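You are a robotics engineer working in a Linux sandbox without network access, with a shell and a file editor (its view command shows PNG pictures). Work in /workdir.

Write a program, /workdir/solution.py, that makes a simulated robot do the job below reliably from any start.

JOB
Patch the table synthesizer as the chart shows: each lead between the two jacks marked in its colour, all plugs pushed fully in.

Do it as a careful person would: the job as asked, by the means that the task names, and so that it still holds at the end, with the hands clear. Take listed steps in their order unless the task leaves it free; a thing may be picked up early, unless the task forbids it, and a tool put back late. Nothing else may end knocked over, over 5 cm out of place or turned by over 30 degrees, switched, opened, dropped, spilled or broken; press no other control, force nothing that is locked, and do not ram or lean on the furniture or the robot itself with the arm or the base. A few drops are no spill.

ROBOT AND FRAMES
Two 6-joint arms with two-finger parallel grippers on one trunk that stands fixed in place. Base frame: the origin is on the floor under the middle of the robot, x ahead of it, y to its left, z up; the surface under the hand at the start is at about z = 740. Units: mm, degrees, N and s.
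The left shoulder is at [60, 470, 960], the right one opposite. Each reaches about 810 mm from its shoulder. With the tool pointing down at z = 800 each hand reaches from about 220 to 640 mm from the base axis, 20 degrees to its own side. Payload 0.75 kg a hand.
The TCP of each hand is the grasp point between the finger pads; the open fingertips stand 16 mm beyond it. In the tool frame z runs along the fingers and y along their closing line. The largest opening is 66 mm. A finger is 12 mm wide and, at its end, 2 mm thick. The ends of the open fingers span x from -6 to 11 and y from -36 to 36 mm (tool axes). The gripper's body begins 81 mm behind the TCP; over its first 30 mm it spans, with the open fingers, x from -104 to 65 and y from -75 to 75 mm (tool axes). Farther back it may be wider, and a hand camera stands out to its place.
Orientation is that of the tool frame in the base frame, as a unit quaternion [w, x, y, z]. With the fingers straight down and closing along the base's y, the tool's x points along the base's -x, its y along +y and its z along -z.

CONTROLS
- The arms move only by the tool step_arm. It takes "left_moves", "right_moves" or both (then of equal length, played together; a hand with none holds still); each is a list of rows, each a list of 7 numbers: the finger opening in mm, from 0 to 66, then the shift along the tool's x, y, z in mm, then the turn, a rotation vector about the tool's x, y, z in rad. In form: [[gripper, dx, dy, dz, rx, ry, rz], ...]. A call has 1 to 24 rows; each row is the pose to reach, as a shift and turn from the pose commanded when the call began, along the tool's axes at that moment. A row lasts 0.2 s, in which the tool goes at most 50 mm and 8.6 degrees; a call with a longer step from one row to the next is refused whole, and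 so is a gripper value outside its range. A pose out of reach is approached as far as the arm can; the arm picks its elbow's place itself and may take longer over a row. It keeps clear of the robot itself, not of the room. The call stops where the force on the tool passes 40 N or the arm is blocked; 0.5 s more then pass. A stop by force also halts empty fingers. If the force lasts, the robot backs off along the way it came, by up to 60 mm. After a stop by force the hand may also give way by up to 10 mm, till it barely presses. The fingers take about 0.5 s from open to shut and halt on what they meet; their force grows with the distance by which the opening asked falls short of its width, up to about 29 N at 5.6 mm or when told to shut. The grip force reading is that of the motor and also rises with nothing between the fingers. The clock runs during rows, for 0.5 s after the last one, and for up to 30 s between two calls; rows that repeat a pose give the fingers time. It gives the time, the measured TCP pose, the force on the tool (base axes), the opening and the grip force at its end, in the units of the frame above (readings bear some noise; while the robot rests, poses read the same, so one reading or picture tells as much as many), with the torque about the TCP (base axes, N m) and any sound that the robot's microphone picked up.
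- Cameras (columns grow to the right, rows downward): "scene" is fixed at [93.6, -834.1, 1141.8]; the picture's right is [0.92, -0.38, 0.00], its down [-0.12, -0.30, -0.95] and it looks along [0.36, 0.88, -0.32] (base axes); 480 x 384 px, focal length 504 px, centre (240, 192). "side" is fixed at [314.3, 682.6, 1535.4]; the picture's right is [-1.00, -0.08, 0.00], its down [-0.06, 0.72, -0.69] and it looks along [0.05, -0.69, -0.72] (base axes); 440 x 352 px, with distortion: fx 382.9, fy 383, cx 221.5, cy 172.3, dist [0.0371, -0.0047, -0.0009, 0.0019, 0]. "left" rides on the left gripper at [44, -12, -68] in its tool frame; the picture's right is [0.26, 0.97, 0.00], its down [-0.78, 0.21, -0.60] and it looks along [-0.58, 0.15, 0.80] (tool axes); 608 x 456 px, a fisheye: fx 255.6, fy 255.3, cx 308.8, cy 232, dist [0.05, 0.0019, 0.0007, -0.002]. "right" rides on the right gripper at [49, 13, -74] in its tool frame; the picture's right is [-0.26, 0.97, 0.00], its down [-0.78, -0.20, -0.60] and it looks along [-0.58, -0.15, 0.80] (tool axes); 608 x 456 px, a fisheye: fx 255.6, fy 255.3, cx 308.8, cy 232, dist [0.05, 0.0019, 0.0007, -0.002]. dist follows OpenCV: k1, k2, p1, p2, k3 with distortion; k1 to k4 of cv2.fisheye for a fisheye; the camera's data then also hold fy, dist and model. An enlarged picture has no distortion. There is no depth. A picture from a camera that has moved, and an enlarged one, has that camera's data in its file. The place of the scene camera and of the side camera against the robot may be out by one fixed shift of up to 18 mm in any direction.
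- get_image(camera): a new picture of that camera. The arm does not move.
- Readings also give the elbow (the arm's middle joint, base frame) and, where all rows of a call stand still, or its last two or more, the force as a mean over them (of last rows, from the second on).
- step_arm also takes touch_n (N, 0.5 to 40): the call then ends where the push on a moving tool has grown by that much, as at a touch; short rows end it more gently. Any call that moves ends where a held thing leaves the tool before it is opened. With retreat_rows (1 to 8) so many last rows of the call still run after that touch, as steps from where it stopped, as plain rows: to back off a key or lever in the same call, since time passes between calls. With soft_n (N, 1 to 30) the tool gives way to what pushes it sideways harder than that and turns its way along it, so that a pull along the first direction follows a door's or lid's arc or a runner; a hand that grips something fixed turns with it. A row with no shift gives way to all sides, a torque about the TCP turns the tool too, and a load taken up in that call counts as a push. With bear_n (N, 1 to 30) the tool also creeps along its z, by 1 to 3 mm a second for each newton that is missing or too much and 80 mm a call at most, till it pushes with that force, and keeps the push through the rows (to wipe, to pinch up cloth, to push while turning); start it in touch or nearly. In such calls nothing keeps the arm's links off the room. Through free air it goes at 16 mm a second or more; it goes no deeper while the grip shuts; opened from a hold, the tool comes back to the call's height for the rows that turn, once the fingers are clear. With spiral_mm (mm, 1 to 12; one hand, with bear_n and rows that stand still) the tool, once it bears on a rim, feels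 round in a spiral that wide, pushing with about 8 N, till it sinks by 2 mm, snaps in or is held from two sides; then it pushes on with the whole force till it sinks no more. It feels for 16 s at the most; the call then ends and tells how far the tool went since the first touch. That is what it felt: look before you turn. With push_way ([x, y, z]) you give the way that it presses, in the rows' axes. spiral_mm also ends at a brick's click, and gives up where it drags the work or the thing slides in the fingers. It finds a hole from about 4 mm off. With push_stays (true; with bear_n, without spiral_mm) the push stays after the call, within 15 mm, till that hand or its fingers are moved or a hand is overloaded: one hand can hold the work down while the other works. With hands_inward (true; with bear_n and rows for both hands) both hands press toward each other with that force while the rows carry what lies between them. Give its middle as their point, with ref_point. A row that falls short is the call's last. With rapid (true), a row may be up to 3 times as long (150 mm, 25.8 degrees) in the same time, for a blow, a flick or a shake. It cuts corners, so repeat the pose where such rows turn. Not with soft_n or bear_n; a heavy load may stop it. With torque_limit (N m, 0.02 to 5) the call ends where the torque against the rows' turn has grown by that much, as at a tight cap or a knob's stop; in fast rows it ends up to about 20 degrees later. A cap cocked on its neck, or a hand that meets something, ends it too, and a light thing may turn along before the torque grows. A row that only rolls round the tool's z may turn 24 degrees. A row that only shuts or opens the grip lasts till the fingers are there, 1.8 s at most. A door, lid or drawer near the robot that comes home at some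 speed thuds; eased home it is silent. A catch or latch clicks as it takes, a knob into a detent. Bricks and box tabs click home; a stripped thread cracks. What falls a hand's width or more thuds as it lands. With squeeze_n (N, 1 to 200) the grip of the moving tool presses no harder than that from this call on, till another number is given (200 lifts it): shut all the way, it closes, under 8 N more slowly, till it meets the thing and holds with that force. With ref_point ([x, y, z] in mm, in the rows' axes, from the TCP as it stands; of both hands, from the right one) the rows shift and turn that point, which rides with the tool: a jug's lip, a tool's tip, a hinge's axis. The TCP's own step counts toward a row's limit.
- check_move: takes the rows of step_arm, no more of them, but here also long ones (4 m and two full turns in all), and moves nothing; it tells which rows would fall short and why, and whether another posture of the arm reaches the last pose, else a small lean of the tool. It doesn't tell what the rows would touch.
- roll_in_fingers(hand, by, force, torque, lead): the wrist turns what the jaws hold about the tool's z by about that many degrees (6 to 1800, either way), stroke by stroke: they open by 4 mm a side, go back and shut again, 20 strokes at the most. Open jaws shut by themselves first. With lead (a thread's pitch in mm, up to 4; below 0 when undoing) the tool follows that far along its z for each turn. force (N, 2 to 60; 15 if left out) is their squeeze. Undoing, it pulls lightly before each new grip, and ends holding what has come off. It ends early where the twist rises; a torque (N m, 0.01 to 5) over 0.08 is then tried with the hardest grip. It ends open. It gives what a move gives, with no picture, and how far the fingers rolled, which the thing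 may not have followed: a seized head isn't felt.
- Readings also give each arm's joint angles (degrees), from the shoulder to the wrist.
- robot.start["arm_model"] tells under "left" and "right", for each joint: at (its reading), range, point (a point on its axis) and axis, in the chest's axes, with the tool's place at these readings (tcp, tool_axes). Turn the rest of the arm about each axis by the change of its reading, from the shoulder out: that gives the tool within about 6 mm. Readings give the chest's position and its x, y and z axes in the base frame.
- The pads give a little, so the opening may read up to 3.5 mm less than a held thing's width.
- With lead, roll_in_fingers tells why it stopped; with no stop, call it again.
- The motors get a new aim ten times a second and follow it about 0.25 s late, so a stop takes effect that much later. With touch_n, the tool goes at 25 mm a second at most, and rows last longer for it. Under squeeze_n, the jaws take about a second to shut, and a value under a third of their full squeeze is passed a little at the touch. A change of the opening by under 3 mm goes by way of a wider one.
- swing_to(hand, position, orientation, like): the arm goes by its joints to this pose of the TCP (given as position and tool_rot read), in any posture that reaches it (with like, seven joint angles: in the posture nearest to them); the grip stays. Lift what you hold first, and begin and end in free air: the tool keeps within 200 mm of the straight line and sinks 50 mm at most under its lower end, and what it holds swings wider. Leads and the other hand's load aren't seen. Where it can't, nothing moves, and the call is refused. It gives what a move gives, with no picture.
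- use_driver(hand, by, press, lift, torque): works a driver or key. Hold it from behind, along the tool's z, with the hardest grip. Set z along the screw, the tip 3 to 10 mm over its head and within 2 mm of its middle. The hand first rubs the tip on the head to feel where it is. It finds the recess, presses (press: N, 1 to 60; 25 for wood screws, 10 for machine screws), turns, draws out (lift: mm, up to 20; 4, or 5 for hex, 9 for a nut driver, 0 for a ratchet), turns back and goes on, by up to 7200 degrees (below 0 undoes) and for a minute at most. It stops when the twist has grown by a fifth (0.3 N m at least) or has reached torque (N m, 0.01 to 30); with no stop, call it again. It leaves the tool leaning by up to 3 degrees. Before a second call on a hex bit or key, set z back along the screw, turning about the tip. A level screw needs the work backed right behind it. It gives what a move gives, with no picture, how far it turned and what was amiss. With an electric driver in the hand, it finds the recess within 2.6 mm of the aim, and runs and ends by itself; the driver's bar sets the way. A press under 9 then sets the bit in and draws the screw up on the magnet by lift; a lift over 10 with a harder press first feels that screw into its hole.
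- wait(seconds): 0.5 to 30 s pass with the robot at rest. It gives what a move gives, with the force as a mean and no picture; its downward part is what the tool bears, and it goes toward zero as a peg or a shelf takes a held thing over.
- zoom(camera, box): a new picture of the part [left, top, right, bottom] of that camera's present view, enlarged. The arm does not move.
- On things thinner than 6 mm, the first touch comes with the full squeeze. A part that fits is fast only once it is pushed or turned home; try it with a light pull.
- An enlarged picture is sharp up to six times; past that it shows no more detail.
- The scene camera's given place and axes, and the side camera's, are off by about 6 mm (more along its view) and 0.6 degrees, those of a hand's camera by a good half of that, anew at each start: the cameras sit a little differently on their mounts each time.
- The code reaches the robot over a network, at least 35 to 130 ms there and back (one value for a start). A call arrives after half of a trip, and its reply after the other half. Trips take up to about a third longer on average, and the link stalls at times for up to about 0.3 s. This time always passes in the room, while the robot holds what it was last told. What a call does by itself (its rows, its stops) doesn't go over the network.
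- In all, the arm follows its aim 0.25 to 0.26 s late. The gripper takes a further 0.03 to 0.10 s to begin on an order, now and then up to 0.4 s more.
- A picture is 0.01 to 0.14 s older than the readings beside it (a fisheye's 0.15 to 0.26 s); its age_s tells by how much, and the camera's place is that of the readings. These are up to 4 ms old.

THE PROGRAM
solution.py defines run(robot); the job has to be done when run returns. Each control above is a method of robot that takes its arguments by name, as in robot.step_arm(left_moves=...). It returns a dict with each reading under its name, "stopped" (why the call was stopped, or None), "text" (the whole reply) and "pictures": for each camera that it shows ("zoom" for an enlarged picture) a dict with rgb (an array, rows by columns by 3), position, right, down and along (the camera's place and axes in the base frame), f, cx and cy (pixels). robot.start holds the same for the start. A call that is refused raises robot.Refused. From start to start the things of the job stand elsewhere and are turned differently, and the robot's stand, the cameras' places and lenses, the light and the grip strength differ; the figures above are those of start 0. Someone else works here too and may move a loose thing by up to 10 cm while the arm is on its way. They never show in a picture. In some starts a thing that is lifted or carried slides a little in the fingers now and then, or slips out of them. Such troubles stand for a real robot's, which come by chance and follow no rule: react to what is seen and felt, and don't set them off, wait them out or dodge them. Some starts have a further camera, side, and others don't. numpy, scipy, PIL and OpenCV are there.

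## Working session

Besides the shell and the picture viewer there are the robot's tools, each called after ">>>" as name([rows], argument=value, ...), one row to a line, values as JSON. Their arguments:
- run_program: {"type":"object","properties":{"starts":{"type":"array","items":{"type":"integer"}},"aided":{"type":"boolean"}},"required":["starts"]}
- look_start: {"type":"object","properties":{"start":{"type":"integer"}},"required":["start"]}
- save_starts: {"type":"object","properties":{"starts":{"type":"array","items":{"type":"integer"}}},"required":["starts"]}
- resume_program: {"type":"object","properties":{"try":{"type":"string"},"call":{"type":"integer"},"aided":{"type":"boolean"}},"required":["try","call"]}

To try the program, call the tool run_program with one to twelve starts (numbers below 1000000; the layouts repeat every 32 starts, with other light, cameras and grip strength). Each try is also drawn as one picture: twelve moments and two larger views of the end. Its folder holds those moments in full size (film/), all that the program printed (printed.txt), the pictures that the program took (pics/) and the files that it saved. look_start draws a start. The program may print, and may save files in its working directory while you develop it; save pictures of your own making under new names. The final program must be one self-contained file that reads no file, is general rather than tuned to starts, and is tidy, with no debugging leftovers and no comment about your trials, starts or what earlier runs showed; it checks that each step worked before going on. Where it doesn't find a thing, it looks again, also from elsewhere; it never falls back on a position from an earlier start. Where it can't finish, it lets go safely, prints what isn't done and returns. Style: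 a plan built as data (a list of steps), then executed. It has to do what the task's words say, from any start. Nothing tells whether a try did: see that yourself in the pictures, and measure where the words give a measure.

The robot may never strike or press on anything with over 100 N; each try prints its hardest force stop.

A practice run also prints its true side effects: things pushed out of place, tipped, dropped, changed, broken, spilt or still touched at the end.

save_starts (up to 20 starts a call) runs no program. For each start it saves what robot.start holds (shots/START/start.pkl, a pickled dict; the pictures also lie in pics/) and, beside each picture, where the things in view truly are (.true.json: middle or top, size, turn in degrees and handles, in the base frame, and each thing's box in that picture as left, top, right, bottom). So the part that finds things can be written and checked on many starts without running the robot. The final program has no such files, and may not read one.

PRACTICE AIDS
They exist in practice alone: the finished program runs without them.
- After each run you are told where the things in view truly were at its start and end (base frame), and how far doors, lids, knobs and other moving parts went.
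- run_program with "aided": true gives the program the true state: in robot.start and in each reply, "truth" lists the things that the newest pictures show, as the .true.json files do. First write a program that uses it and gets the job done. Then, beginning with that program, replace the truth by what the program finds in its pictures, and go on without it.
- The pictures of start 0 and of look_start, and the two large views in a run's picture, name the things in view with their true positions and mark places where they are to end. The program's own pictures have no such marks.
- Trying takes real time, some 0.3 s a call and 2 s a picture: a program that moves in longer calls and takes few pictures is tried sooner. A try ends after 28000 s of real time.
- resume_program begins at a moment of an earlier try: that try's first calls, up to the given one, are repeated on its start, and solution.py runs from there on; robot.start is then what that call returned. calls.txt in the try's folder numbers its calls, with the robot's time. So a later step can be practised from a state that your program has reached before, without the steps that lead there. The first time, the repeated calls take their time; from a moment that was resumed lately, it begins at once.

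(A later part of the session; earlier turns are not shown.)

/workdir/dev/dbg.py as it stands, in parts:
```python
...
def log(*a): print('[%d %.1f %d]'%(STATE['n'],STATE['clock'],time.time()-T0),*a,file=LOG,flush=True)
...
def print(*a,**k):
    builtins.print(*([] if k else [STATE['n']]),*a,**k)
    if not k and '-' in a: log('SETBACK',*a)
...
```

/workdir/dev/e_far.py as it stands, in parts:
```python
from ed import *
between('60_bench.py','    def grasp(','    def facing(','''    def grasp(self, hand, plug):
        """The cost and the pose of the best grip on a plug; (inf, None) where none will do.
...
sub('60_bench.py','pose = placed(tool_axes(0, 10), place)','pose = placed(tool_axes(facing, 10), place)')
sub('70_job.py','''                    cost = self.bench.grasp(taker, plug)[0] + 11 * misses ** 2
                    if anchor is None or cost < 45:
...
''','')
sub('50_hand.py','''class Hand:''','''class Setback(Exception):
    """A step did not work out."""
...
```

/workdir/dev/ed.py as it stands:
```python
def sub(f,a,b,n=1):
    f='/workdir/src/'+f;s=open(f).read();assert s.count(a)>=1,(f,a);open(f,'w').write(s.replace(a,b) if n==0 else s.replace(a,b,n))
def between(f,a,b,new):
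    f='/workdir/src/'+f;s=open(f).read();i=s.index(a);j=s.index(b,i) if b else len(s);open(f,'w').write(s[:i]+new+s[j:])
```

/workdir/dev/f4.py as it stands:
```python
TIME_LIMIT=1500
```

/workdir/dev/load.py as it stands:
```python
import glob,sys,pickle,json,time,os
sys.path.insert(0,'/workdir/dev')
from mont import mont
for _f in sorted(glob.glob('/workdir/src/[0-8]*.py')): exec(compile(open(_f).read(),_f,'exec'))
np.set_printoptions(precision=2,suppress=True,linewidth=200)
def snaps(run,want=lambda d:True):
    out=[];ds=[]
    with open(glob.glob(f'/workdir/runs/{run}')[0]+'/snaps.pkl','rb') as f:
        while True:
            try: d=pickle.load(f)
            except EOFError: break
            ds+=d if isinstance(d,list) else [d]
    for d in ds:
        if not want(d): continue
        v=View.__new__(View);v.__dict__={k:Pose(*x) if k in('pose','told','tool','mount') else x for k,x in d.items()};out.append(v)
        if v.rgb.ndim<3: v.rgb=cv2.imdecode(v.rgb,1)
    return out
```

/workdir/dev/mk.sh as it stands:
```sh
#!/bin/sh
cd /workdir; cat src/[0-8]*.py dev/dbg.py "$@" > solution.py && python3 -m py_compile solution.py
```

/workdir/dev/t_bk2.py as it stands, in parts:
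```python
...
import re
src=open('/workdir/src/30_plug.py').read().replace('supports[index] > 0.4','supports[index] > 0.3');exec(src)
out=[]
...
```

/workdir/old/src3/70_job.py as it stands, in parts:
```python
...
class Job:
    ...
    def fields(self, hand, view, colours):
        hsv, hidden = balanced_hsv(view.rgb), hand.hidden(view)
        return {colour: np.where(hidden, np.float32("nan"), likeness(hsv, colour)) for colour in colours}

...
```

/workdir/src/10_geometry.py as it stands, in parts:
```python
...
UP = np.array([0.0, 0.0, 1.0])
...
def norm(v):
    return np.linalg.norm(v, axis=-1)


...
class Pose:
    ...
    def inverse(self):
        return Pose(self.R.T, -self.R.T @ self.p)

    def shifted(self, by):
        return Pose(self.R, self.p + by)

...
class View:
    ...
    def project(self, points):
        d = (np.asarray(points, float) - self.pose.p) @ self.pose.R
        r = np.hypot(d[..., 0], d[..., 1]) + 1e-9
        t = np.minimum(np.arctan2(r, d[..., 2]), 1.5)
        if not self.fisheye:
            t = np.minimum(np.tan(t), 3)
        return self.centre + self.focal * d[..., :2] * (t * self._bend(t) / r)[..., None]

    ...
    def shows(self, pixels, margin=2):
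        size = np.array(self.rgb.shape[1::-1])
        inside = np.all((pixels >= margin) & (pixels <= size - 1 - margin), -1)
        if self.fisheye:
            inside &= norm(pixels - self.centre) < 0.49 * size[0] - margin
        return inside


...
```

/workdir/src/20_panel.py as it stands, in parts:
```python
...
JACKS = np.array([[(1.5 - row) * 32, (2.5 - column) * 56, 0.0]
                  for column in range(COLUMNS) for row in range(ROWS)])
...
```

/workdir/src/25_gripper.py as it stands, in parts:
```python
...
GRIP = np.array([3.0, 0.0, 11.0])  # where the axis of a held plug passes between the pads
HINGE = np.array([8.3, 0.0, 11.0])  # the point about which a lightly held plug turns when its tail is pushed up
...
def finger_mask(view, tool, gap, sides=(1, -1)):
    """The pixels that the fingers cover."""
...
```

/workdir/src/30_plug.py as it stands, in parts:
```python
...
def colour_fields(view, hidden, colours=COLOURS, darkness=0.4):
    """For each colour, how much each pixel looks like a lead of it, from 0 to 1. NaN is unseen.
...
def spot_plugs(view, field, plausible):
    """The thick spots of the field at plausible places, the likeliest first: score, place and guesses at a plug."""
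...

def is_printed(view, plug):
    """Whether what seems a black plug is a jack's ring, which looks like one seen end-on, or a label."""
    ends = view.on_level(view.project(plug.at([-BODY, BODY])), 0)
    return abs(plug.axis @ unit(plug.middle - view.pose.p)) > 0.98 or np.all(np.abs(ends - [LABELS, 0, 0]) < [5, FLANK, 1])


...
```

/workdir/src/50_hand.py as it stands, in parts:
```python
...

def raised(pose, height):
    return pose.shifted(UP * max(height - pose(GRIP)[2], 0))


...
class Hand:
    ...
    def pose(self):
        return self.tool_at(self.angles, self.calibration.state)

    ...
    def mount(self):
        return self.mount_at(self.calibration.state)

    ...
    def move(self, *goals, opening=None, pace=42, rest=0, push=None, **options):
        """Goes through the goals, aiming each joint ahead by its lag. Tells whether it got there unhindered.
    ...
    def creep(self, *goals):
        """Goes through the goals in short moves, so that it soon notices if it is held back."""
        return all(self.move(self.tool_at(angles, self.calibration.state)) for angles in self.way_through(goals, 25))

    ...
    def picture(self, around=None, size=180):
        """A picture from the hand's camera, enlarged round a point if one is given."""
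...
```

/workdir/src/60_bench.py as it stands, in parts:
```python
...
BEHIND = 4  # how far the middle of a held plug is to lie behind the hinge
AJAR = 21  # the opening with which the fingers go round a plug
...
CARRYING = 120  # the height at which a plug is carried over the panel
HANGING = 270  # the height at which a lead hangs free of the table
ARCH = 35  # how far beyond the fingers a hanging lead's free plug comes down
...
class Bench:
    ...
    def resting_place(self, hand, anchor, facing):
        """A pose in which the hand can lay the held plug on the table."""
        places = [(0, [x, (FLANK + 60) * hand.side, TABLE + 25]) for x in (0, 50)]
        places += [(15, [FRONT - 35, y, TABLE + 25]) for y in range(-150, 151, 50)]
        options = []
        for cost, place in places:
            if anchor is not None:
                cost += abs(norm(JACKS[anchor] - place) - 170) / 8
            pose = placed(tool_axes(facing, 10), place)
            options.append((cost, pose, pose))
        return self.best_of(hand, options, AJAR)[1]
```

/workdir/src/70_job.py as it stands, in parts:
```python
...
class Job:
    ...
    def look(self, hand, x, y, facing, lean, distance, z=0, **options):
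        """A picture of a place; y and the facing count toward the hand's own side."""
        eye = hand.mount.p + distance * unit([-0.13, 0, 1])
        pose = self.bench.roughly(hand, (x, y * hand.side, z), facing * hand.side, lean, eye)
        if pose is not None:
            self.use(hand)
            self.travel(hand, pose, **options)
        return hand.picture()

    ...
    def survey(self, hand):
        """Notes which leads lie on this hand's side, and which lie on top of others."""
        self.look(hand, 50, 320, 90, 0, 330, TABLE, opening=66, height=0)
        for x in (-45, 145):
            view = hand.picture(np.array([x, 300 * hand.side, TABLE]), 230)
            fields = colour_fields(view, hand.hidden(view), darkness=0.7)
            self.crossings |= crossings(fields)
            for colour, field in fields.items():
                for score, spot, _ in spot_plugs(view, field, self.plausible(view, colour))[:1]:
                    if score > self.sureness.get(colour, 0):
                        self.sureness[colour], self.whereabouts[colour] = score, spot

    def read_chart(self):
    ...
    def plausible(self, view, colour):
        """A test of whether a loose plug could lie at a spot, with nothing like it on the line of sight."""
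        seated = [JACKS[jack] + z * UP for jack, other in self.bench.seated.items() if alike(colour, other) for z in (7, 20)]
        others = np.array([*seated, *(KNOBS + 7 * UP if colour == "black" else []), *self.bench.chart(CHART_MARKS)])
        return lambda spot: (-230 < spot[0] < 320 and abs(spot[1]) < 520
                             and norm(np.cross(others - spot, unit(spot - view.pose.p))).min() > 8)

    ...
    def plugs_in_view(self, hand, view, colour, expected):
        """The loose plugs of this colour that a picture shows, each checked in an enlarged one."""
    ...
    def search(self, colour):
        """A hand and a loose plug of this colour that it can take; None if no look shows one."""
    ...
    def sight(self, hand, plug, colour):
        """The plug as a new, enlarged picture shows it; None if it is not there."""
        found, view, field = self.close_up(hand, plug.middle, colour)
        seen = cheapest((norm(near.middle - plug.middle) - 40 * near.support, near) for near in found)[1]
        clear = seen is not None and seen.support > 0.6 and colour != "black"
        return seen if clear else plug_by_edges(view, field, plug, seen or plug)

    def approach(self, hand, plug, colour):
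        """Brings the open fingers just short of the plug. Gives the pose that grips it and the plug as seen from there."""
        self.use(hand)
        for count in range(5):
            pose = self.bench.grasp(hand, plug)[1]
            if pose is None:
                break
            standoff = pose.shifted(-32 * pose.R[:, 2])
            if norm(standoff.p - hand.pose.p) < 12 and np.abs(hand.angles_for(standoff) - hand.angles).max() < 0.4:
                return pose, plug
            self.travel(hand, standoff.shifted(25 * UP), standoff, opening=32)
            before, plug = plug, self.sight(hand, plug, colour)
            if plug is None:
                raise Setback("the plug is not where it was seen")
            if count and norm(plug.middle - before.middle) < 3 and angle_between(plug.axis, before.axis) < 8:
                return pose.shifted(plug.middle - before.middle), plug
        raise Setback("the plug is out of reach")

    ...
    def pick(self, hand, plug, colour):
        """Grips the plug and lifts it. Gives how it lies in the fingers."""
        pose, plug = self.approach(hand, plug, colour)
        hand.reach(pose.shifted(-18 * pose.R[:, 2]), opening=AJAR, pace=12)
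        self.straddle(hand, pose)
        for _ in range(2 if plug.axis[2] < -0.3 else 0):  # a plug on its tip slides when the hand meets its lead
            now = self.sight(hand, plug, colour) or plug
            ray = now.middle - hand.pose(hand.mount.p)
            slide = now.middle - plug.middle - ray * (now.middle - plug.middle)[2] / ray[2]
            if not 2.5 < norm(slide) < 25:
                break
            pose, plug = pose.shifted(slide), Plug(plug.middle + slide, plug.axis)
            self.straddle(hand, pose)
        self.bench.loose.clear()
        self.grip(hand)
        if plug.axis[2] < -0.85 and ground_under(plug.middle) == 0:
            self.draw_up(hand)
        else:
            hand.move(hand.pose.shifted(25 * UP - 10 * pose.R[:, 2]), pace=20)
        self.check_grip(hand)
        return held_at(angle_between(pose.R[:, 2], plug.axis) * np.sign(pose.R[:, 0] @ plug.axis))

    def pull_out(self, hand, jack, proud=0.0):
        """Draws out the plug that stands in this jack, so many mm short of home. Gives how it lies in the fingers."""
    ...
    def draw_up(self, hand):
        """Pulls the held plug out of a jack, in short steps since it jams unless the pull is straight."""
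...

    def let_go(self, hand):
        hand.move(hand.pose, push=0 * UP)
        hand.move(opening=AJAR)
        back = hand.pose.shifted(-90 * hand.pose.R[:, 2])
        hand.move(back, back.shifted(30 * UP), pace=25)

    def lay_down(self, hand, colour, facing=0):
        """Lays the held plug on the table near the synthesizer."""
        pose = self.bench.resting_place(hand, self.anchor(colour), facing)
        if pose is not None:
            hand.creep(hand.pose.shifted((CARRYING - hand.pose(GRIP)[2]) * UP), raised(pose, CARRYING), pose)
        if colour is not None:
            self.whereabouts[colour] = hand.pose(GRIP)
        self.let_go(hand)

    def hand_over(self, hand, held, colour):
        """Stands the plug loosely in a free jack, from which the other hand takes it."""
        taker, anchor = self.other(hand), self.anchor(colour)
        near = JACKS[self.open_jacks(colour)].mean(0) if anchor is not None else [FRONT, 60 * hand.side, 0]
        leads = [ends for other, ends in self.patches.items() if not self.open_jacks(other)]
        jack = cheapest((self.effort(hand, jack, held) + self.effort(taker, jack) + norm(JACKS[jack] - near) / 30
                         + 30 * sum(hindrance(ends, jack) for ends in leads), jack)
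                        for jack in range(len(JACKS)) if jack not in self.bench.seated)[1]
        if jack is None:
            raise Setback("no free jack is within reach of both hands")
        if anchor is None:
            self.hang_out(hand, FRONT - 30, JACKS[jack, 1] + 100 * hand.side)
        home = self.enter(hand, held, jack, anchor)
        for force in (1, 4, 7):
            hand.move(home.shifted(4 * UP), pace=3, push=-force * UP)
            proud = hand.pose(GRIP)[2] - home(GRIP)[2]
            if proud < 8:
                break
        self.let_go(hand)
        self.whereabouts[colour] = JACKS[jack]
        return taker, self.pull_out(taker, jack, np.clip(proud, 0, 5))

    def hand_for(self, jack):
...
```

View /workdir/view/a.png

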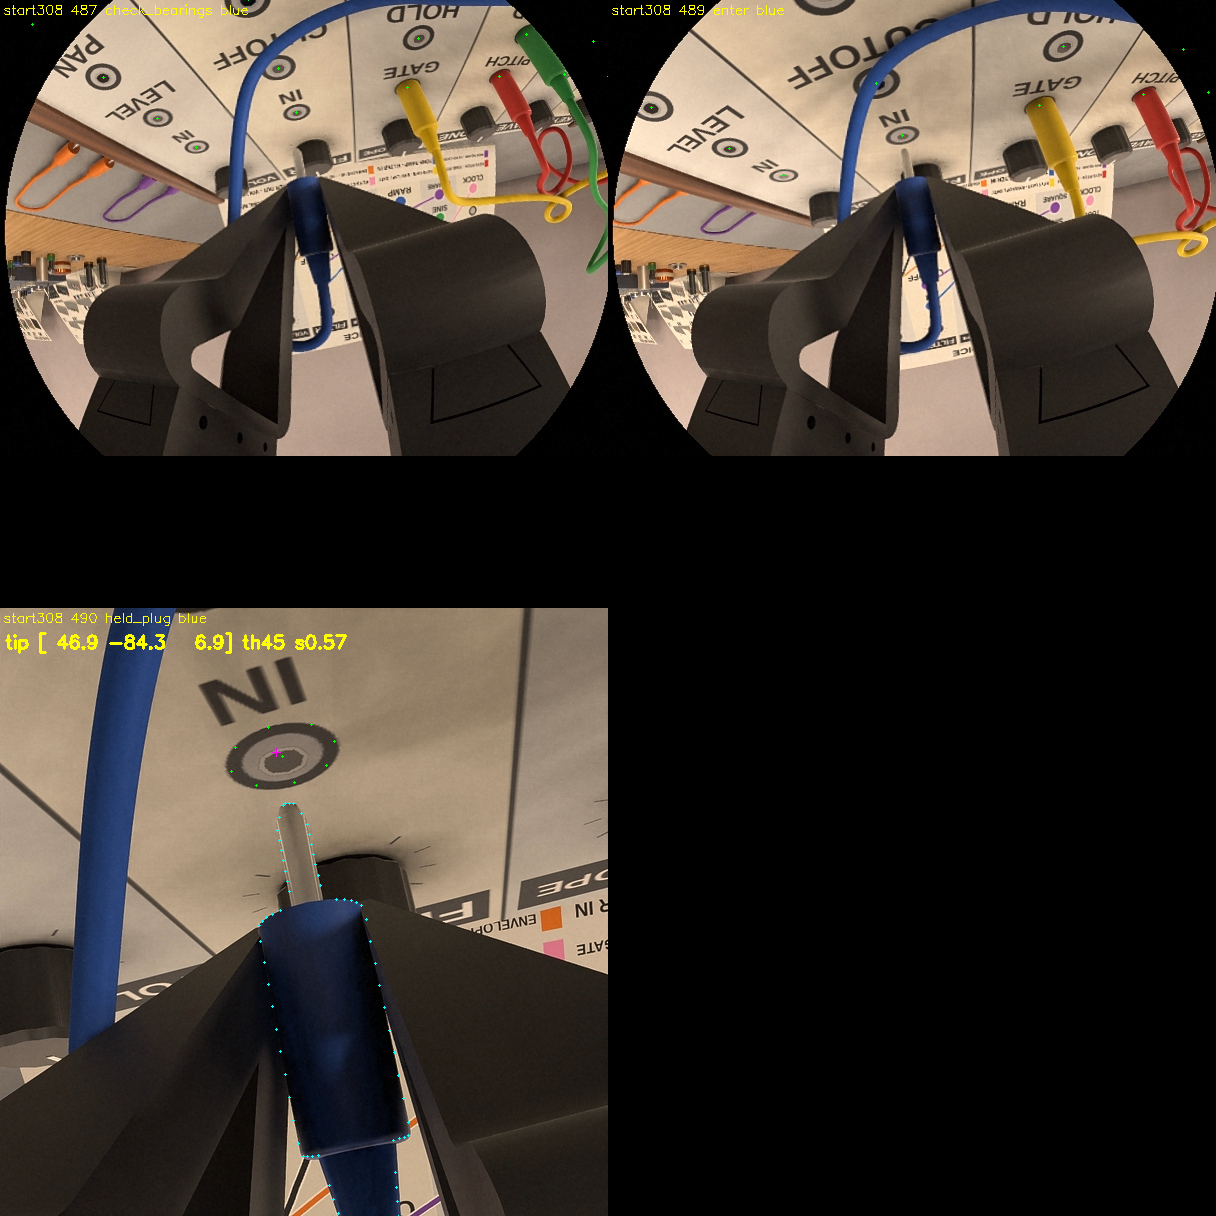

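```bash
cd /workdir/dev && cat > st_relay.py <<'E'
import glob,re,sys
for f in sorted(glob.glob('/workdir/runs/%s*/log.txt'%sys.argv[1])):
    st=0
    for l in open(f):
        if '>> hand_over' in l: st=1;out=[f.split('/')[3],l.split()[0],l.split()[-1]]
        elif st==1 and '<< ease_in' in l and 'True' in l: st=2
        elif st==2 and ' move ' in l:
            e=re.search(r'err \[([^]]*)\].* F \[([^]]*)\]',l);out.append('%s/%s'%(e.group(1).split()[2],e.group(2).replace(' ','')))
            if 'opening' in l: st=3
        elif st>=2 and 'TEXT' in l and 'heard' in l: out.append(l.split('heard:')[1].strip())
        elif st==3 and '>> pull_out' in l: out.append(l.split('pull_out')[1].strip())
        elif st and '<< hand_over' in l: out.append(l.split('->')[1].split('cpu')[0][10:28]);print(*out);st=0
        elif st and 'SETBACK' in l: print(*out,l.split(' - ')[1].strip());st=0
E
python3 st_relay.py '02[678]'
```

```text
026_start107 [101 red] 2.8/-3.2,-5.7,6.3 -0./2.2,2.2,-0.2 0./0.1,0.3,-0.2 [l, 6, 5.0] [6.2 0.  5.1] [0.6
026_start107 [388 blue] 3.1/-3.2,1.3,6.2 -0.1/-0.6,-1.5,-0.4 0./0.8,-1.1,-1.5 [r, 13, 5.0] [ 6.6 -0.1  6.7] [
026_start107 [516 black] 2.6/-3.1,4.6,5.8 0./0.4,-1.1,1.8 0./0.5,-0.9,-0.6 [r, 15, 5.0] [ 4.8 -0.1  6.6] [
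026_start224 [470 black] 2.5/-3.9,6.9,6.6 -0./0.3,2.3,-2.7 0./0.2,-1.4,-0.4 [r, 15, 5.0] [ 1.9 -0.1  3.3] [
026_start225 [60 red] 3.3/-5.6,-6.3,5.2 0./-2.0,-3.9,-3.9 0./0.5,0.6,0.0 [l, 19, 5.0] [4.5 0.1 5. ] [0.6
026_start225 [444 purple] 5.7/-4.2,-8.0,5.7 2.8/0.3,1.7,7.5 -0.2/0.3,0.5,-2.7 0./-2.3,-3.9,-0.5 [l, 15, 5.0] [ 2.7 -0.   5.1] [
026_start225 [502 black] 2.3/-2.6,1.5,6.6 -0.1/-0.9,2.0,-1.5 0./-0.3,2.4,0.2 [r, 15, 5.0] [ 3.9 -0.   3.9] [
026_start226 [86 red] 6./-5.8,-8.9,5.2 2.6/-0.4,-0.3,8.3 0.2/-0.2,-1.6,-0.7 0./-1.8,-3.6,-1.0 [l, 1, 5.0] [ 3.4 -0.   6.1] [
026_start226 [738 black] 4.3/-1.5,2.7,4.9 2.9/0.1,-0.6,8.3 -0.5/1.4,-0.1,-1.6 0./-1.0,1.8,-1.1 [r, 15, 5.0] [ 4.  -0.2  6.4] [
026_start228 [97 red] 2.1/-9.0,-10.2,6.3 2./-6.6,-9.4,-2.5 0./-1.5,-2.3,0.1 [l, 9, 5.0] [ 4.2 -0.1  4.6] [
026_start228 [402 blue] 3.2/-8.4,8.3,6.4 2.8/-7.0,9.3,-1.6 0./-3.4,4.0,0.2 [r, 17, 5.0] the fingers stand 0.0 mm apart, which is not a plug
026_start228 [533 black] 3.2/-4.5,5.7,8.3 0.1/-2.3,1.5,-1.7 0./-1.0,2.0,-0.8 [r, 15, 5.0] [5.4 0.1 6.2] [ 0.
026_start235 [101 red] 0.8/-2.6,-2.1,9.9 0.2/-4.8,-4.7,1.7 0./-2.9,-5.2,-0.3 [l, 6, 4.8] [7.1 0.1 7. ] [ 0.
026_start235 [508 blue] 2.5/-2.2,1.7,7.5 0.1/-1.6,3.5,-1.5 0./-0.4,1.2,0.0 [r, 17, 5.0] [ 4.1 -0.2  5.8] [
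026_start235 [668 black] 1.9/-6.6,9.3,7.7 0.3/-1.8,3.3,-2.9 0./-2.5,3.7,0.4 [r, 15, 5.0] [ 4.1 -0.4  5.2] [
026_start236 [164 yellow] 2.9/-3.4,4.6,5.6 0.8/-6.2,8.6,-3.2 0./-4.6,6.2,-1.0 [r, 13, 5.0] [-1.3 -1.   8.7] [
026_start236 [403 blue] 2.8/-4.9,4.6,6.8 -0./-3.1,3.9,-2.3 0./0.8,-0.8,-1.2 [r, 13, 5.0] [ 3.6 -0.1  6.2] [
026_start236 [572 black] 3.7/-6.5,11.2,4.2 1.4/-0.9,1.7,-2.4 0./-1.0,2.0,-0.3 [r, 15, 5.0] [ 3.3 -0.   3.9] [
026_start240 [59 red] 2.6/-1.7,-1.3,5.2 0./0.0,-3.5,-2.5 0./1.1,1.8,-1.1 [l, 19, 5.0] [ 4.2 -0.1  5.9] [
026_start240 [303 green] 2.6/-2.6,-3.5,6.0 0.1/-1.5,-3.6,-3.1 0./-0.7,-2.6,0.0 [l, 19, 5.0] [5.5 0.1 5.9] [ 0.
026_start240 [495 purple] 2.5/-3.8,-5.5,5.6 0.9/-0.2,1.1,0.0 0./1.0,2.8,0.1 [l, 15, 5.0] [3.5 0.1 5.4] [0.6
026_start240 [548 black] 2.3/-3.9,4.4,6.5 0./-2.8,1.9,1.7 0./-0.3,-0.6,-1.0 [r, 15, 5.0] [4.3 0.  4.7] [ 0.
026_start254 [98 red] 2.9/-7.2,-8.7,4.7 0.1/-0.4,-1.1,-3.1 0./-0.3,-1.1,-1.0 [l, 6, 5.0] [4.2 0.2 6.4] [ 0.
026_start254 [384 blue] 3.2/-3.5,3.3,4.9 -0.2/2.5,-5.0,3.1 0./1.0,-1.6,-0.9 [r, 17, 5.0] [4.  0.2 4.2] [ 0.
026_start254 [505 black] 3./-4.4,0.6,6.8 -0.1/-1.4,1.1,1.9 0./-0.3,0.1,-1.0 [r, 15, 5.0] [ 5.1 -0.   5.2] [
026_start259 [162 yellow] 2.7/-2.7,2.5,6.4 0./2.6,-2.0,0.0 0./-2.0,3.9,-0.6 [r, 13, 5.0] [ 4.2 -0.1  5.6] [
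026_start259 [385 blue] 2.4/-5.9,7.9,7.1 0.4/-0.8,2.1,-2.6 0./-3.9,6.5,-1.1 [r, 14, 5.0] [ 4.8 -0.1  5.8] [
026_start259 [510 black] 2.7/-1.8,1.0,5.6 -0.2/-0.5,1.3,0.8 0./0.4,-1.2,0.6 [r, 15, 5.0] [ 3.2 -0.1  5.2] [
026_start31 [90 red] 2.9/-5.2,-7.4,5.4 0.1/-1.5,-2.7,-2.6 0./1.3,2.3,-1.2 [l, 1, 5.0] [ 4.3 -0.1  4.6] [
026_start31 [841 black] 2.1/-4.8,9.4,6.4 0.2/-2.2,4.1,2.3 0./-1.6,2.2,-0.2 [r, 15, 5.0] [5.6 0.1 5.2] [0.6
026_start8 [91 red] 1.8/-6.4,-10.7,9.1 0.2/-4.8,-9.4,-2.5 0./-2.8,-5.7,0.6 [l, 5, 5.0] [ 6.9 -0.1  5.3] [
026_start8 [469 black] 2.5/-6.0,7.7,5.9 -0./-2.5,1.4,-1.5 0./0.3,-1.3,-0.2 [r, 15, 5.0] [ 5.2 -0.2  3.9] [
027_start226 [90 red] 3.3/-3.6,-6.9,5.5 -0.4/5.5,9.9,0.8 0./2.1,6.7,-1.6 [l, 1, 5.0] [ 3.7 -0.   5.1] [
027_start226 [487 black] 3.4/-1.4,1.6,5.4 0./1.3,2.2,-3.6 0./1.0,-3.3,-0.5 [r, 15, 5.0] [ 4.8 -0.2  5.6] [
027_start235 [99 red] 2.4/-4.9,-4.1,8.4 1.1/-2.9,-4.7,-2.8 0./-1.3,-1.7,-0.4 [l, 6, 5.0] [2.9 0.1 5.8] [0.6
027_start235 [391 blue] 1.5/-6.2,10.9,7.8 0.1/-1.3,3.2,-1.7 0./-0.4,-0.4,-0.4 [r, 18, 5.0] [ 7.  -0.2  6.3] [
027_start235 [518 black] 2.9/-2.0,0.7,3.6 -0.2/-0.8,1.9,-2.5 0./-1.4,3.2,-0.4 [r, 15, 5.0] [ 5.  -0.3  4.3] [
027_start236 [366 blue] 2.5/-4.7,6.9,6.8 0./-2.4,3.1,-1.5 0./-2.9,4.6,-0.7 [r, 13, 5.0] [11.4  0.2  8. ] [
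027_start236 [507 black] 3.7/-2.8,2.2,4.8 1./-4.9,9.8,-3.6 0./-2.1,4.6,0.4 [r, 15, 5.0] [ 0.2 -0.3  3.9] [
027_start263 [89 red] 2.8/-5.6,-9.6,6.1 -0.2/1.8,6.4,2.7 0./3.0,5.8,-0.9 [l, 9, 5.0] [4.6 0.1 4.2] [ 0.
027_start263 [505 black] 2.5/-4.6,5.6,6.7 -0./1.5,0.2,-0.5 0./1.0,-0.2,-1.0 [r, 15, 5.0] [ 4.8 -0.1  6.4] [
027_start271 [512 black] 2.5/-2.9,4.0,7.4 -0.1/-2.2,0.6,1.4 0./1.6,-2.5,-0.6 [r, 15, 5.0] [ 5.  -0.3  3.6] [
027_start277 [89 red] 4.9/-5.6,-10.1,6.3 2.4/0.9,0.1,7.8 -0.2/-1.1,-3.5,-3.4 0./-0.9,-3.7,0.0 [l, 1, 5.0] [1.9 0.2 4.5] [ 0.
027_start277 [474 black] 1.9/-3.0,2.7,5.8 -0.1/-1.8,0.7,2.3 0./-0.5,1.5,0.1 [r, 15, 5.0] [ 3.6 -0.2  6.6] [
027_start31 [88 red] 2./-3.4,-2.2,7.1 -0.3/0.2,1.3,-0.8 0./1.8,1.6,0.0 [l, 4, 5.0] [5.1 0.  6. ] [ 0.
027_start31 [518 black] 3.2/-1.6,1.5,4.8 0.2/-2.2,2.8,0.8 0./-1.0,2.7,-0.6 [r, 15, 5.0] [ 4.7 -0.   6.8] [
027_start56 [470 black] 3.1/-3.0,4.2,6.1 0.1/-1.0,4.0,-0.3 0./0.6,0.0,-0.6 [r, 15, 5.0] [5.5 0.  5.4] [ 0.
028_start294 [100 red] 2.4/-5.8,-8.1,5.5 0.1/2.2,4.2,-0.4 0./3.3,3.6,-0.9 [l, 5, 5.0] [2.5 0.  5.9] [ 0.
028_start294 [396 blue] 3.1/-3.3,6.1,4.4 -0./-2.1,1.8,-0.5 0./3.5,-5.4,-0.7 [r, 17, 5.0] [2.5 0.1 6.9] [ 0.
028_start294 [698 black] 2.8/-1.4,1.5,5.8 0.1/-0.2,1.7,0.4 0./-1.1,1.8,0.4 [r, 7, 5.0] [7.1 0.  4.5] [0.6
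028_start301 [92 red] 2.8/-2.3,-2.0,5.5 2./-3.0,-6.8,-2.2 0./-1.2,-3.2,0.8 [l, 6, 5.0] [ 2.8 -0.   4.2] [
028_start301 [616 black] 3./-2.5,1.9,8.6 0.1/-2.2,3.3,0.7 0./-0.9,1.1,0.7 [r, 15, 5.0] [ 4.2 -0.2  6. ] [
028_start302 [470 black] 3./-4.3,4.6,6.4 0./0.9,1.1,0.6 0./0.0,-1.4,-0.7 [r, 15, 5.0] [ 3.6 -0.1  4.7] [
028_start305 [290 green] 2.9/-3.1,-5.9,5.3 -0./1.2,-1.3,-1.5 0./0.7,1.5,-0.6 [l, 19, 5.0] [4.  0.  4.3] [0.6
028_start305 [474 purple] 2.2/-3.9,-2.8,6.1 -0./-1.1,-2.8,0.2 0./2.2,4.6,0.4 [l, 15, 5.0] [4.4 0.2 5. ] [ 0.
028_start305 [536 black] 3.3/-3.8,3.6,8.7 -0.2/-1.3,2.7,3.1 0./1.5,-1.5,0.2 [r, 15, 5.0] [4.6 0.  5. ] [ 0.
028_start306 [100 red] 3.2/-4.2,-4.0,4.6 -0.5/-0.7,-1.3,-4.3 0./3.8,5.2,-0.9 [l, 5, 5.0] [ 3.6 -0.1  6.2] [
028_start306 [387 blue] 2.3/-6.1,7.0,4.9 -0.3/3.4,-6.8,3.8 0./3.3,-5.3,-0.5 [r, 13, 5.0] [4.4 0.  6. ] [ 0.
028_start306 [518 black] 2.3/-6.4,9.7,6.0 0.1/-1.4,5.3,-2.5 0./-3.0,4.1,-0.7 [r, 15, 5.0] [ 5.2 -0.1  6. ] [
028_start307 [464 black] 3./-2.8,3.2,7.0 -0./-1.0,-1.2,0.4 0./-0.4,-0.3,-0.8 [r, 15, 5.0] [ 4.8 -0.1  5.2] [
028_start308 [166 yellow] 2./-8.7,10.1,7.0 -0./-0.3,-2.4,0.9 0./2.0,-3.4,-1.2 [r, 9, 5.0] [4.1 0.2 4.3] [ 0.
028_start308 [459 blue] 5.8/-5.4,7.7,9.5 3.6/-2.7,4.3,9.8 1.5/-5.5,9.7,-1.6 0./0.9,-2.7,1.2 [r, 14, 5.0] [-1.1  0.1  5.7] [
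028_start308 [684 black] 5.3/-5.0,6.0,5.3 2.2/-2.5,4.4,8.0 -0.1/3.3,-9.0,1.7 0./-2.3,5.9,-0.7 [r, 15, 5.0] [5.  0.2 7.7] [0.6
028_start310 [86 red] 3.2/-5.4,-9.9,4.8 -0.2/-0.6,1.8,1.6 0./0.8,3.3,-2.2 [l, 5, 5.0] [5.3 0.2 7.1] [ 0.
028_start310 [510 black] 2.5/-2.5,2.4,6.5 -0./0.8,-0.3,-0.1 0./0.7,-1.9,-1.4 [r, 15, 5.0] [ 4.9 -0.1  5. ] [
028_start311 [96 red] 2.3/-5.9,-6.8,4.6 -0.2/-0.3,1.7,0.1 0./1.2,1.5,-1.1 [l, 6, 5.0] [ 4.9 -0.   5.1] [
028_start311 [509 black] 2.6/-3.8,5.0,6.4 -0.1/-1.9,1.5,1.5 0./0.5,-0.4,-1.3 [r, 15, 5.0] [3.3 0.1 5. ] [ 0.
028_start313 [89 red] 1.9/-4.6,-10.5,8.3 0.2/-1.5,-4.7,-3.5 0./0.2,-1.4,0.1 [l, 5, 5.0] [5.4 0.2 4.8] [ 0.
028_start313 [486 black] 2.5/-2.7,2.4,5.4 -0.3/-0.8,1.6,2.3 0./0.5,2.0,-1.2 [r, 15, 5.0] [ 2.9 -0.3  5.7] [
028_start314 [90 red] 3.7/-2.1,0.5,4.7 -0.4/5.5,12.2,-1.6 0./2.0,5.1,-2.2 [l, 5, 5.0] [ 7.3 -0.2  6.3] [
028_start314 [489 black] 2.5/-3.7,2.6,6.3 -0.3/-1.6,1.7,1.5 0./0.1,0.6,-1.0 [r, 15, 5.0] [3.  0.  4.4] [ 0.
028_start317 [159 yellow] 2./-6.0,6.8,7.9 0.6/-5.5,10.2,-3.6 0./-1.5,2.0,0.0 [r, 9, 5.0] [ 4.2 -0.   6.3] [
028_start317 [390 blue] 7./-0.6,1.3,3.8 5.4/-3.8,6.6,7.3 3.5/0.9,-0.9,8.2 -0./7.6,-12.9,0.8 0./5.6,-8.7,1.4 [r, 14, 5.0] [ 1.5 -0.   3.6] [
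028_start317 [521 black] 3.2/-0.4,0.2,4.9 3.7/-3.9,6.2,1.5 0./-1.0,3.4,-0.3 [r, 15, 5.0] the fingers stand 0.0 mm apart, which is not a plug
```

```bash
cd /workdir/dev && cat > e_rel.py <<'E'
from ed import *
sub('70_job.py','''            self.draw_up(hand)
            hand.move(raised(hand.pose, CARRYING), pace=25)
''','''            if (HINGE - held.middle) @ held.axis > BEHIND + 5:  # held so deep that the fingertips meet the panel first
                held = self.pull_out(hand, jack, self.let_go(hand) - home(GRIP)[2])
            else:
                self.draw_up(hand)
            hand.move(raised(hand.pose, CARRYING), pace=25)
''')
between('70_job.py','    def let_go(','    def lay_down(','''    def let_go(self, hand, force=0):
        """Eases the hand's push down to this force, opens it and backs off. Gives the height at which it opened."""
        hand.move(hand.pose, push=-force * UP)
        height = hand.pose(GRIP)[2]
        hand.move(opening=AJAR)
        back = hand.pose.shifted(-90 * hand.pose.R[:, 2])
        hand.move(back, back.shifted(30 * UP), pace=25)
        return height

''')
sub('70_job.py','''        if pose is not None:
            hand.creep(hand.pose.shifted((CARRYING - hand.pose(GRIP)[2]) * UP), raised(pose, CARRYING), pose)
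        if colour''','''        if pose is None or not hand.creep(at_height(hand.pose, CARRYING), at_height(pose, CARRYING), pose):
            hand.creep(at_height(hand.pose, LOW))
        if colour''')
sub('50_hand.py','''def raised(pose, height):
    return pose.shifted(UP * max(height - pose(GRIP)[2], 0))
''','''def at_height(pose, height):
    return pose.shifted(UP * (height - pose(GRIP)[2]))


def raised(pose, height):
    return at_height(pose, max(height, pose(GRIP)[2]))
''')
sub('60_bench.py','HANGING = 270','LOW = 50  # just above the seated plugs\nHANGING = 270')
sub('60_bench.py','cost += abs(norm(JACKS[anchor] - place) - 170) / 8','cost += ((norm(JACKS[anchor] - place) - 160) / 22) ** 2')
sub('70_job.py','''            hand.move(home.shifted(4 * UP), pace=3, push=-force * UP)
            proud = hand.pose(GRIP)[2] - home(GRIP)[2]
            if proud < 8:
                break
        self.let_go(hand)
        self.whereabouts[colour] = JACKS[jack]
        return taker, self.pull_out(taker, jack, np.clip(proud, 0, 5))
''','''            hand.move(home.shifted(3.5 * UP), pace=3, push=-force * UP)
            if hand.pose(GRIP)[2] - home(GRIP)[2] < 7:
                break
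        proud = self.let_go(hand, 1.5) - home(GRIP)[2]
        self.whereabouts[colour] = JACKS[jack]
        return taker, self.pull_out(taker, jack, np.clip(proud, 0, 9))
''')
sub('70_job.py','''            for colour, field in fields.items():
                for score, spot, _ in spot_plugs(view, field, self.plausible(view, colour))[:1]:
                    if score > self.sureness.get(colour, 0):
''','''            for colour, field in fields.items():
                for score, spot, _ in spot_plugs(view, field, self.plausible(view, colour)):
                    score *= np.clip(extent_at(view, field, spot) / 80, 0.4, 1)  # a plug has a lead on it
                    if score > self.sureness.get(colour, 0):
''')
sub('30_plug.py','def is_printed(','''def extent_at(view, field, spot):
    """How many mm the patch of the field that covers this spot measures across."""
    _, labels, boxes, _ = cv2.connectedComponentsWithStats(np.uint8(field > 0.5))
    column, row = np.int32(view.project(spot))
    return norm(boxes[labels[row, column], 2:4]) * norm(spot - view.pose.p) / view.focal[0]


def is_printed(''')
sub('70_job.py','''            before, plug = plug, self.sight(hand, plug, colour)
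''','''            before = plug
            plug = self.sight(hand, plug, colour) or next(self.plugs_in_view(hand, hand.picture(), colour, plug.middle), None)
''')
E
PYTHONPATH=. python3 e_rel.py; cat > t_sv2.py <<'E'
from load import *
import glob
class R: start=pickle.load(open('/workdir/shots/6/start.pkl','rb'))
for d in sorted(glob.glob('/workdir/runs/02[2678]*')):
  run=d.split('/')[-1];job=Job(R);best=[{},{}]
  for v in snaps(run,lambda d:d['by']=='survey'):
    hid=finger_mask(v,v.pose@v.mount.inverse(),v.gap)|~v.shows(np.stack(np.indices(v.rgb.shape[:2])[::-1],-1))
    for c,f in colour_fields(v,hid,darkness=.7).items():
      for s,p,_ in spot_plugs(v,f,job.plausible(v,c)):
        for b,t in zip(best,(s,s*np.clip(extent_at(v,f,p)/80,.4,1))):
          if t>b.get(c,(0,))[0]: b[c]=(t,p)
  print(run,'%.2f'%best[1]['black'][0],best[1]['black'][1][:2].round(),[(c,best[0][c][1][:2].round(),best[1][c][1][:2].round()) for c in best[0] if norm(best[0][c][1]-best[1][c][1])>50])
E
python3 t_sv2.py
```

```text
022_start107 0.99 [ 98. 260.] []
022_start162 0.98 [ 97. 253.] []
022_start27 1.00 [ 61. 254.] []
022_start28 1.00 [ 50. 250.] []
022_start69 1.00 [ 94. 266.] []
022_start73 0.93 [108. 233.] []
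022_start74 1.00 [ 17. 277.] []
022_start80 0.92 [ 47. 265.] []
026_start107 0.99 [101. 262.] []
026_start224 1.00 [ 27. 253.] []
026_start225 0.96 [ 23. 270.] []
026_start226 0.99 [137. 252.] []
026_start228 0.98 [-12. 243.] []
026_start235 0.94 [100. 266.] []
026_start236 0.87 [ 60. 273.] [('black', array([-179.,  199.]), array([ 60., 273.]))]
026_start240 0.86 [ 88. 256.] []
026_start254 1.00 [  6. 297.] []
026_start259 0.99 [ 79. 225.] []
026_start31 0.85 [ 37. 287.] [('black', array([-207., -174.]), array([ 37., 287.]))]
026_start8 1.00 [ 92. 264.] []
027_start226 0.99 [135. 259.] []
027_start235 0.97 [ 63. 278.] []
027_start236 0.89 [ 93. 249.] []
027_start263 1.00 [ 70. 269.] []
027_start271 0.75 [161. 169.] [('black', array([-131., -209.]), array([161., 169.]))]
027_start277 0.89 [102. 255.] []
027_start31 0.82 [ 73. 257.] [('black', array([-208., -174.]), array([ 73., 257.]))]
027_start56 0.99 [117. 274.] []
028_start294 1.00 [102. 273.] []
028_start301 0.89 [ 39. 254.] [('black', array([-203., -206.]), array([ 39., 254.]))]
028_start302 0.99 [ 84. 268.] []
028_start305 1.00 [ 75. 258.] []
028_start306 1.00 [ 60. 283.] []
028_start307 0.96 [ 96. 235.] []
028_start308 1.00 [ 96. 266.] []
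028_start310 0.97 [ 38. 243.] []
028_start311 0.99 [ 91. 271.] []
028_start313 0.98 [ 66. 226.] []
028_start314 1.00 [ 49. 294.] []
028_start317 0.96 [ 86. 246.] []
```

```bash
cd /workdir && sh dev/mk.sh dev/f4.py && cd dev && cat t_mock.py | head -70; timeout 550 python3 t_mock.py "[(450,0,795,0)]" 2>&1 | tail -20
```

```text
# kinematic dry run with perception stubbed
import os,sys,pickle,numpy as np
os.makedirs('/tmp/mock',exist_ok=True);os.chdir('/tmp/mock')
G={};exec(compile(open('/workdir/solution.py').read(),'/workdir/solution.py','exec'),G);globals().update({k:v for k,v in G.items() if k not in('print',)})
G['WATCH']=0;G['dump']=lambda:None
S=pickle.load(open('/workdir/shots/2/start.pkl','rb'))
class R:
    class Refused(Exception): pass
    def __init__(s):
        s.start=S;s.r={k:v for k,v in S.items()};s.r['text']='snap'
    def step_arm(s,**k):
        for h in('left','right'):
            if h+'_moves' in k:
                rows=np.array(k[h+'_moves']);assert len(rows)<=24
                d=np.diff(np.r_[np.zeros((1,7)),rows],axis=0);assert norm(d[:,1:4]).max()<=50
                P=Pose(Rotation.from_quat(np.roll(s.r[h+'_tool_rot'],-1)).as_matrix(),s.r[h+'_position'])@Pose(turn(rows[-1,4:]),rows[-1,1:4])
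                s.r[h+'_tool_rot']=np.roll(Rotation.from_matrix(P.R).as_quat(),1);s.r[h+'_position']=P.p;s.r[h+'_finger_gap']=max(rows[-1,0],10.6);s.r['clock']+=.2*len(rows)+.7
        return dict(s.r)
    def get_image(s,camera): return S
    def zoom(s,camera,box): return {'text':'','pictures':{'zoom':S['pictures'][camera]}}
PAT=dict(red=(0,8),yellow=(1,12),pink=(3,5),green=(6,9),blue=(11,16),purple=(7,17),black=(19,20),orange=(15,21))
AT=dict(blue=(-35,250),yellow=(40,280),black=(100,250),pink=(195,210),green=(-60,-260),red=(0,-240),orange=(60,-280),purple=(170,-270))
Linkage.lags=lambda s,q:np.zeros((2,6));Linkage.give=lambda s,q,f:0*q
Hand.take_bearings=lambda *a:True;Hand.sight_fingertips=lambda s:(1,s.mount.inverse()(GRIP))
Job.held_plug=lambda s,h,e:held_at(float(rng.uniform(34,47)));Job.sight=lambda s,h,p,c:p;Job.survey=lambda s,h:None
def rc(s): s.patches=PAT
Job.read_chart=rc
G['standing_in']=lambda v,f,j,h:np.exp(-h**2)
def search(s,c):
    a=s.anchor(c)
    if a is None: p=Plug([*AT[c],-49],[0,-np.sign(AT[c][1]),0])
    else:
        w=s.whereabouts[c];sd=np.sign(w[1]);p=Plug([w[0],sd*205,-33],[0,sd*.6,-.8])
    h=s.hands[int(p.middle[1]<0)];s.look(h,*LOOKS[1],opening=66);return h,p
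Job.search=search
_f=Bench.facing;_i=Job.__init__
def facing(s,h,held,j,a=None):
    r=_f(s,h,held,j,a)
    if sys._getframe(1).f_code.co_name in('enter','pull_out'): OUT.append('%d%s%s(%.0f)'%(j,h.name[0],r[1],r[0]))
    return r
Bench.facing=facing
def init(s,r): _i(s,r);s.calibration.state[:4]=PAN
Job.__init__=init
rng=np.random.default_rng(0)
for PAN in eval(sys.argv[1]):
    OUT=[];r=R();G['run'](r);print(PAN,'%.0f s'%r.r['clock'],*OUT)
550 All leads are patched.
(450, 0, 795, 0) 824 s 8r12(0) 5r30(0) 5l-12(0) 0l-6(0) 1l-6(0) 12l-6(0) 5l-18(0) 3l-12(0) 9r12(0) 6r18(0) 11l-18(0) 16l-30(2) 17r12(0) 7r12(0) 15l-18(0) 15r12(0) 20r6(0) 19r12(0) 21r6(0) 15r12(0)
```

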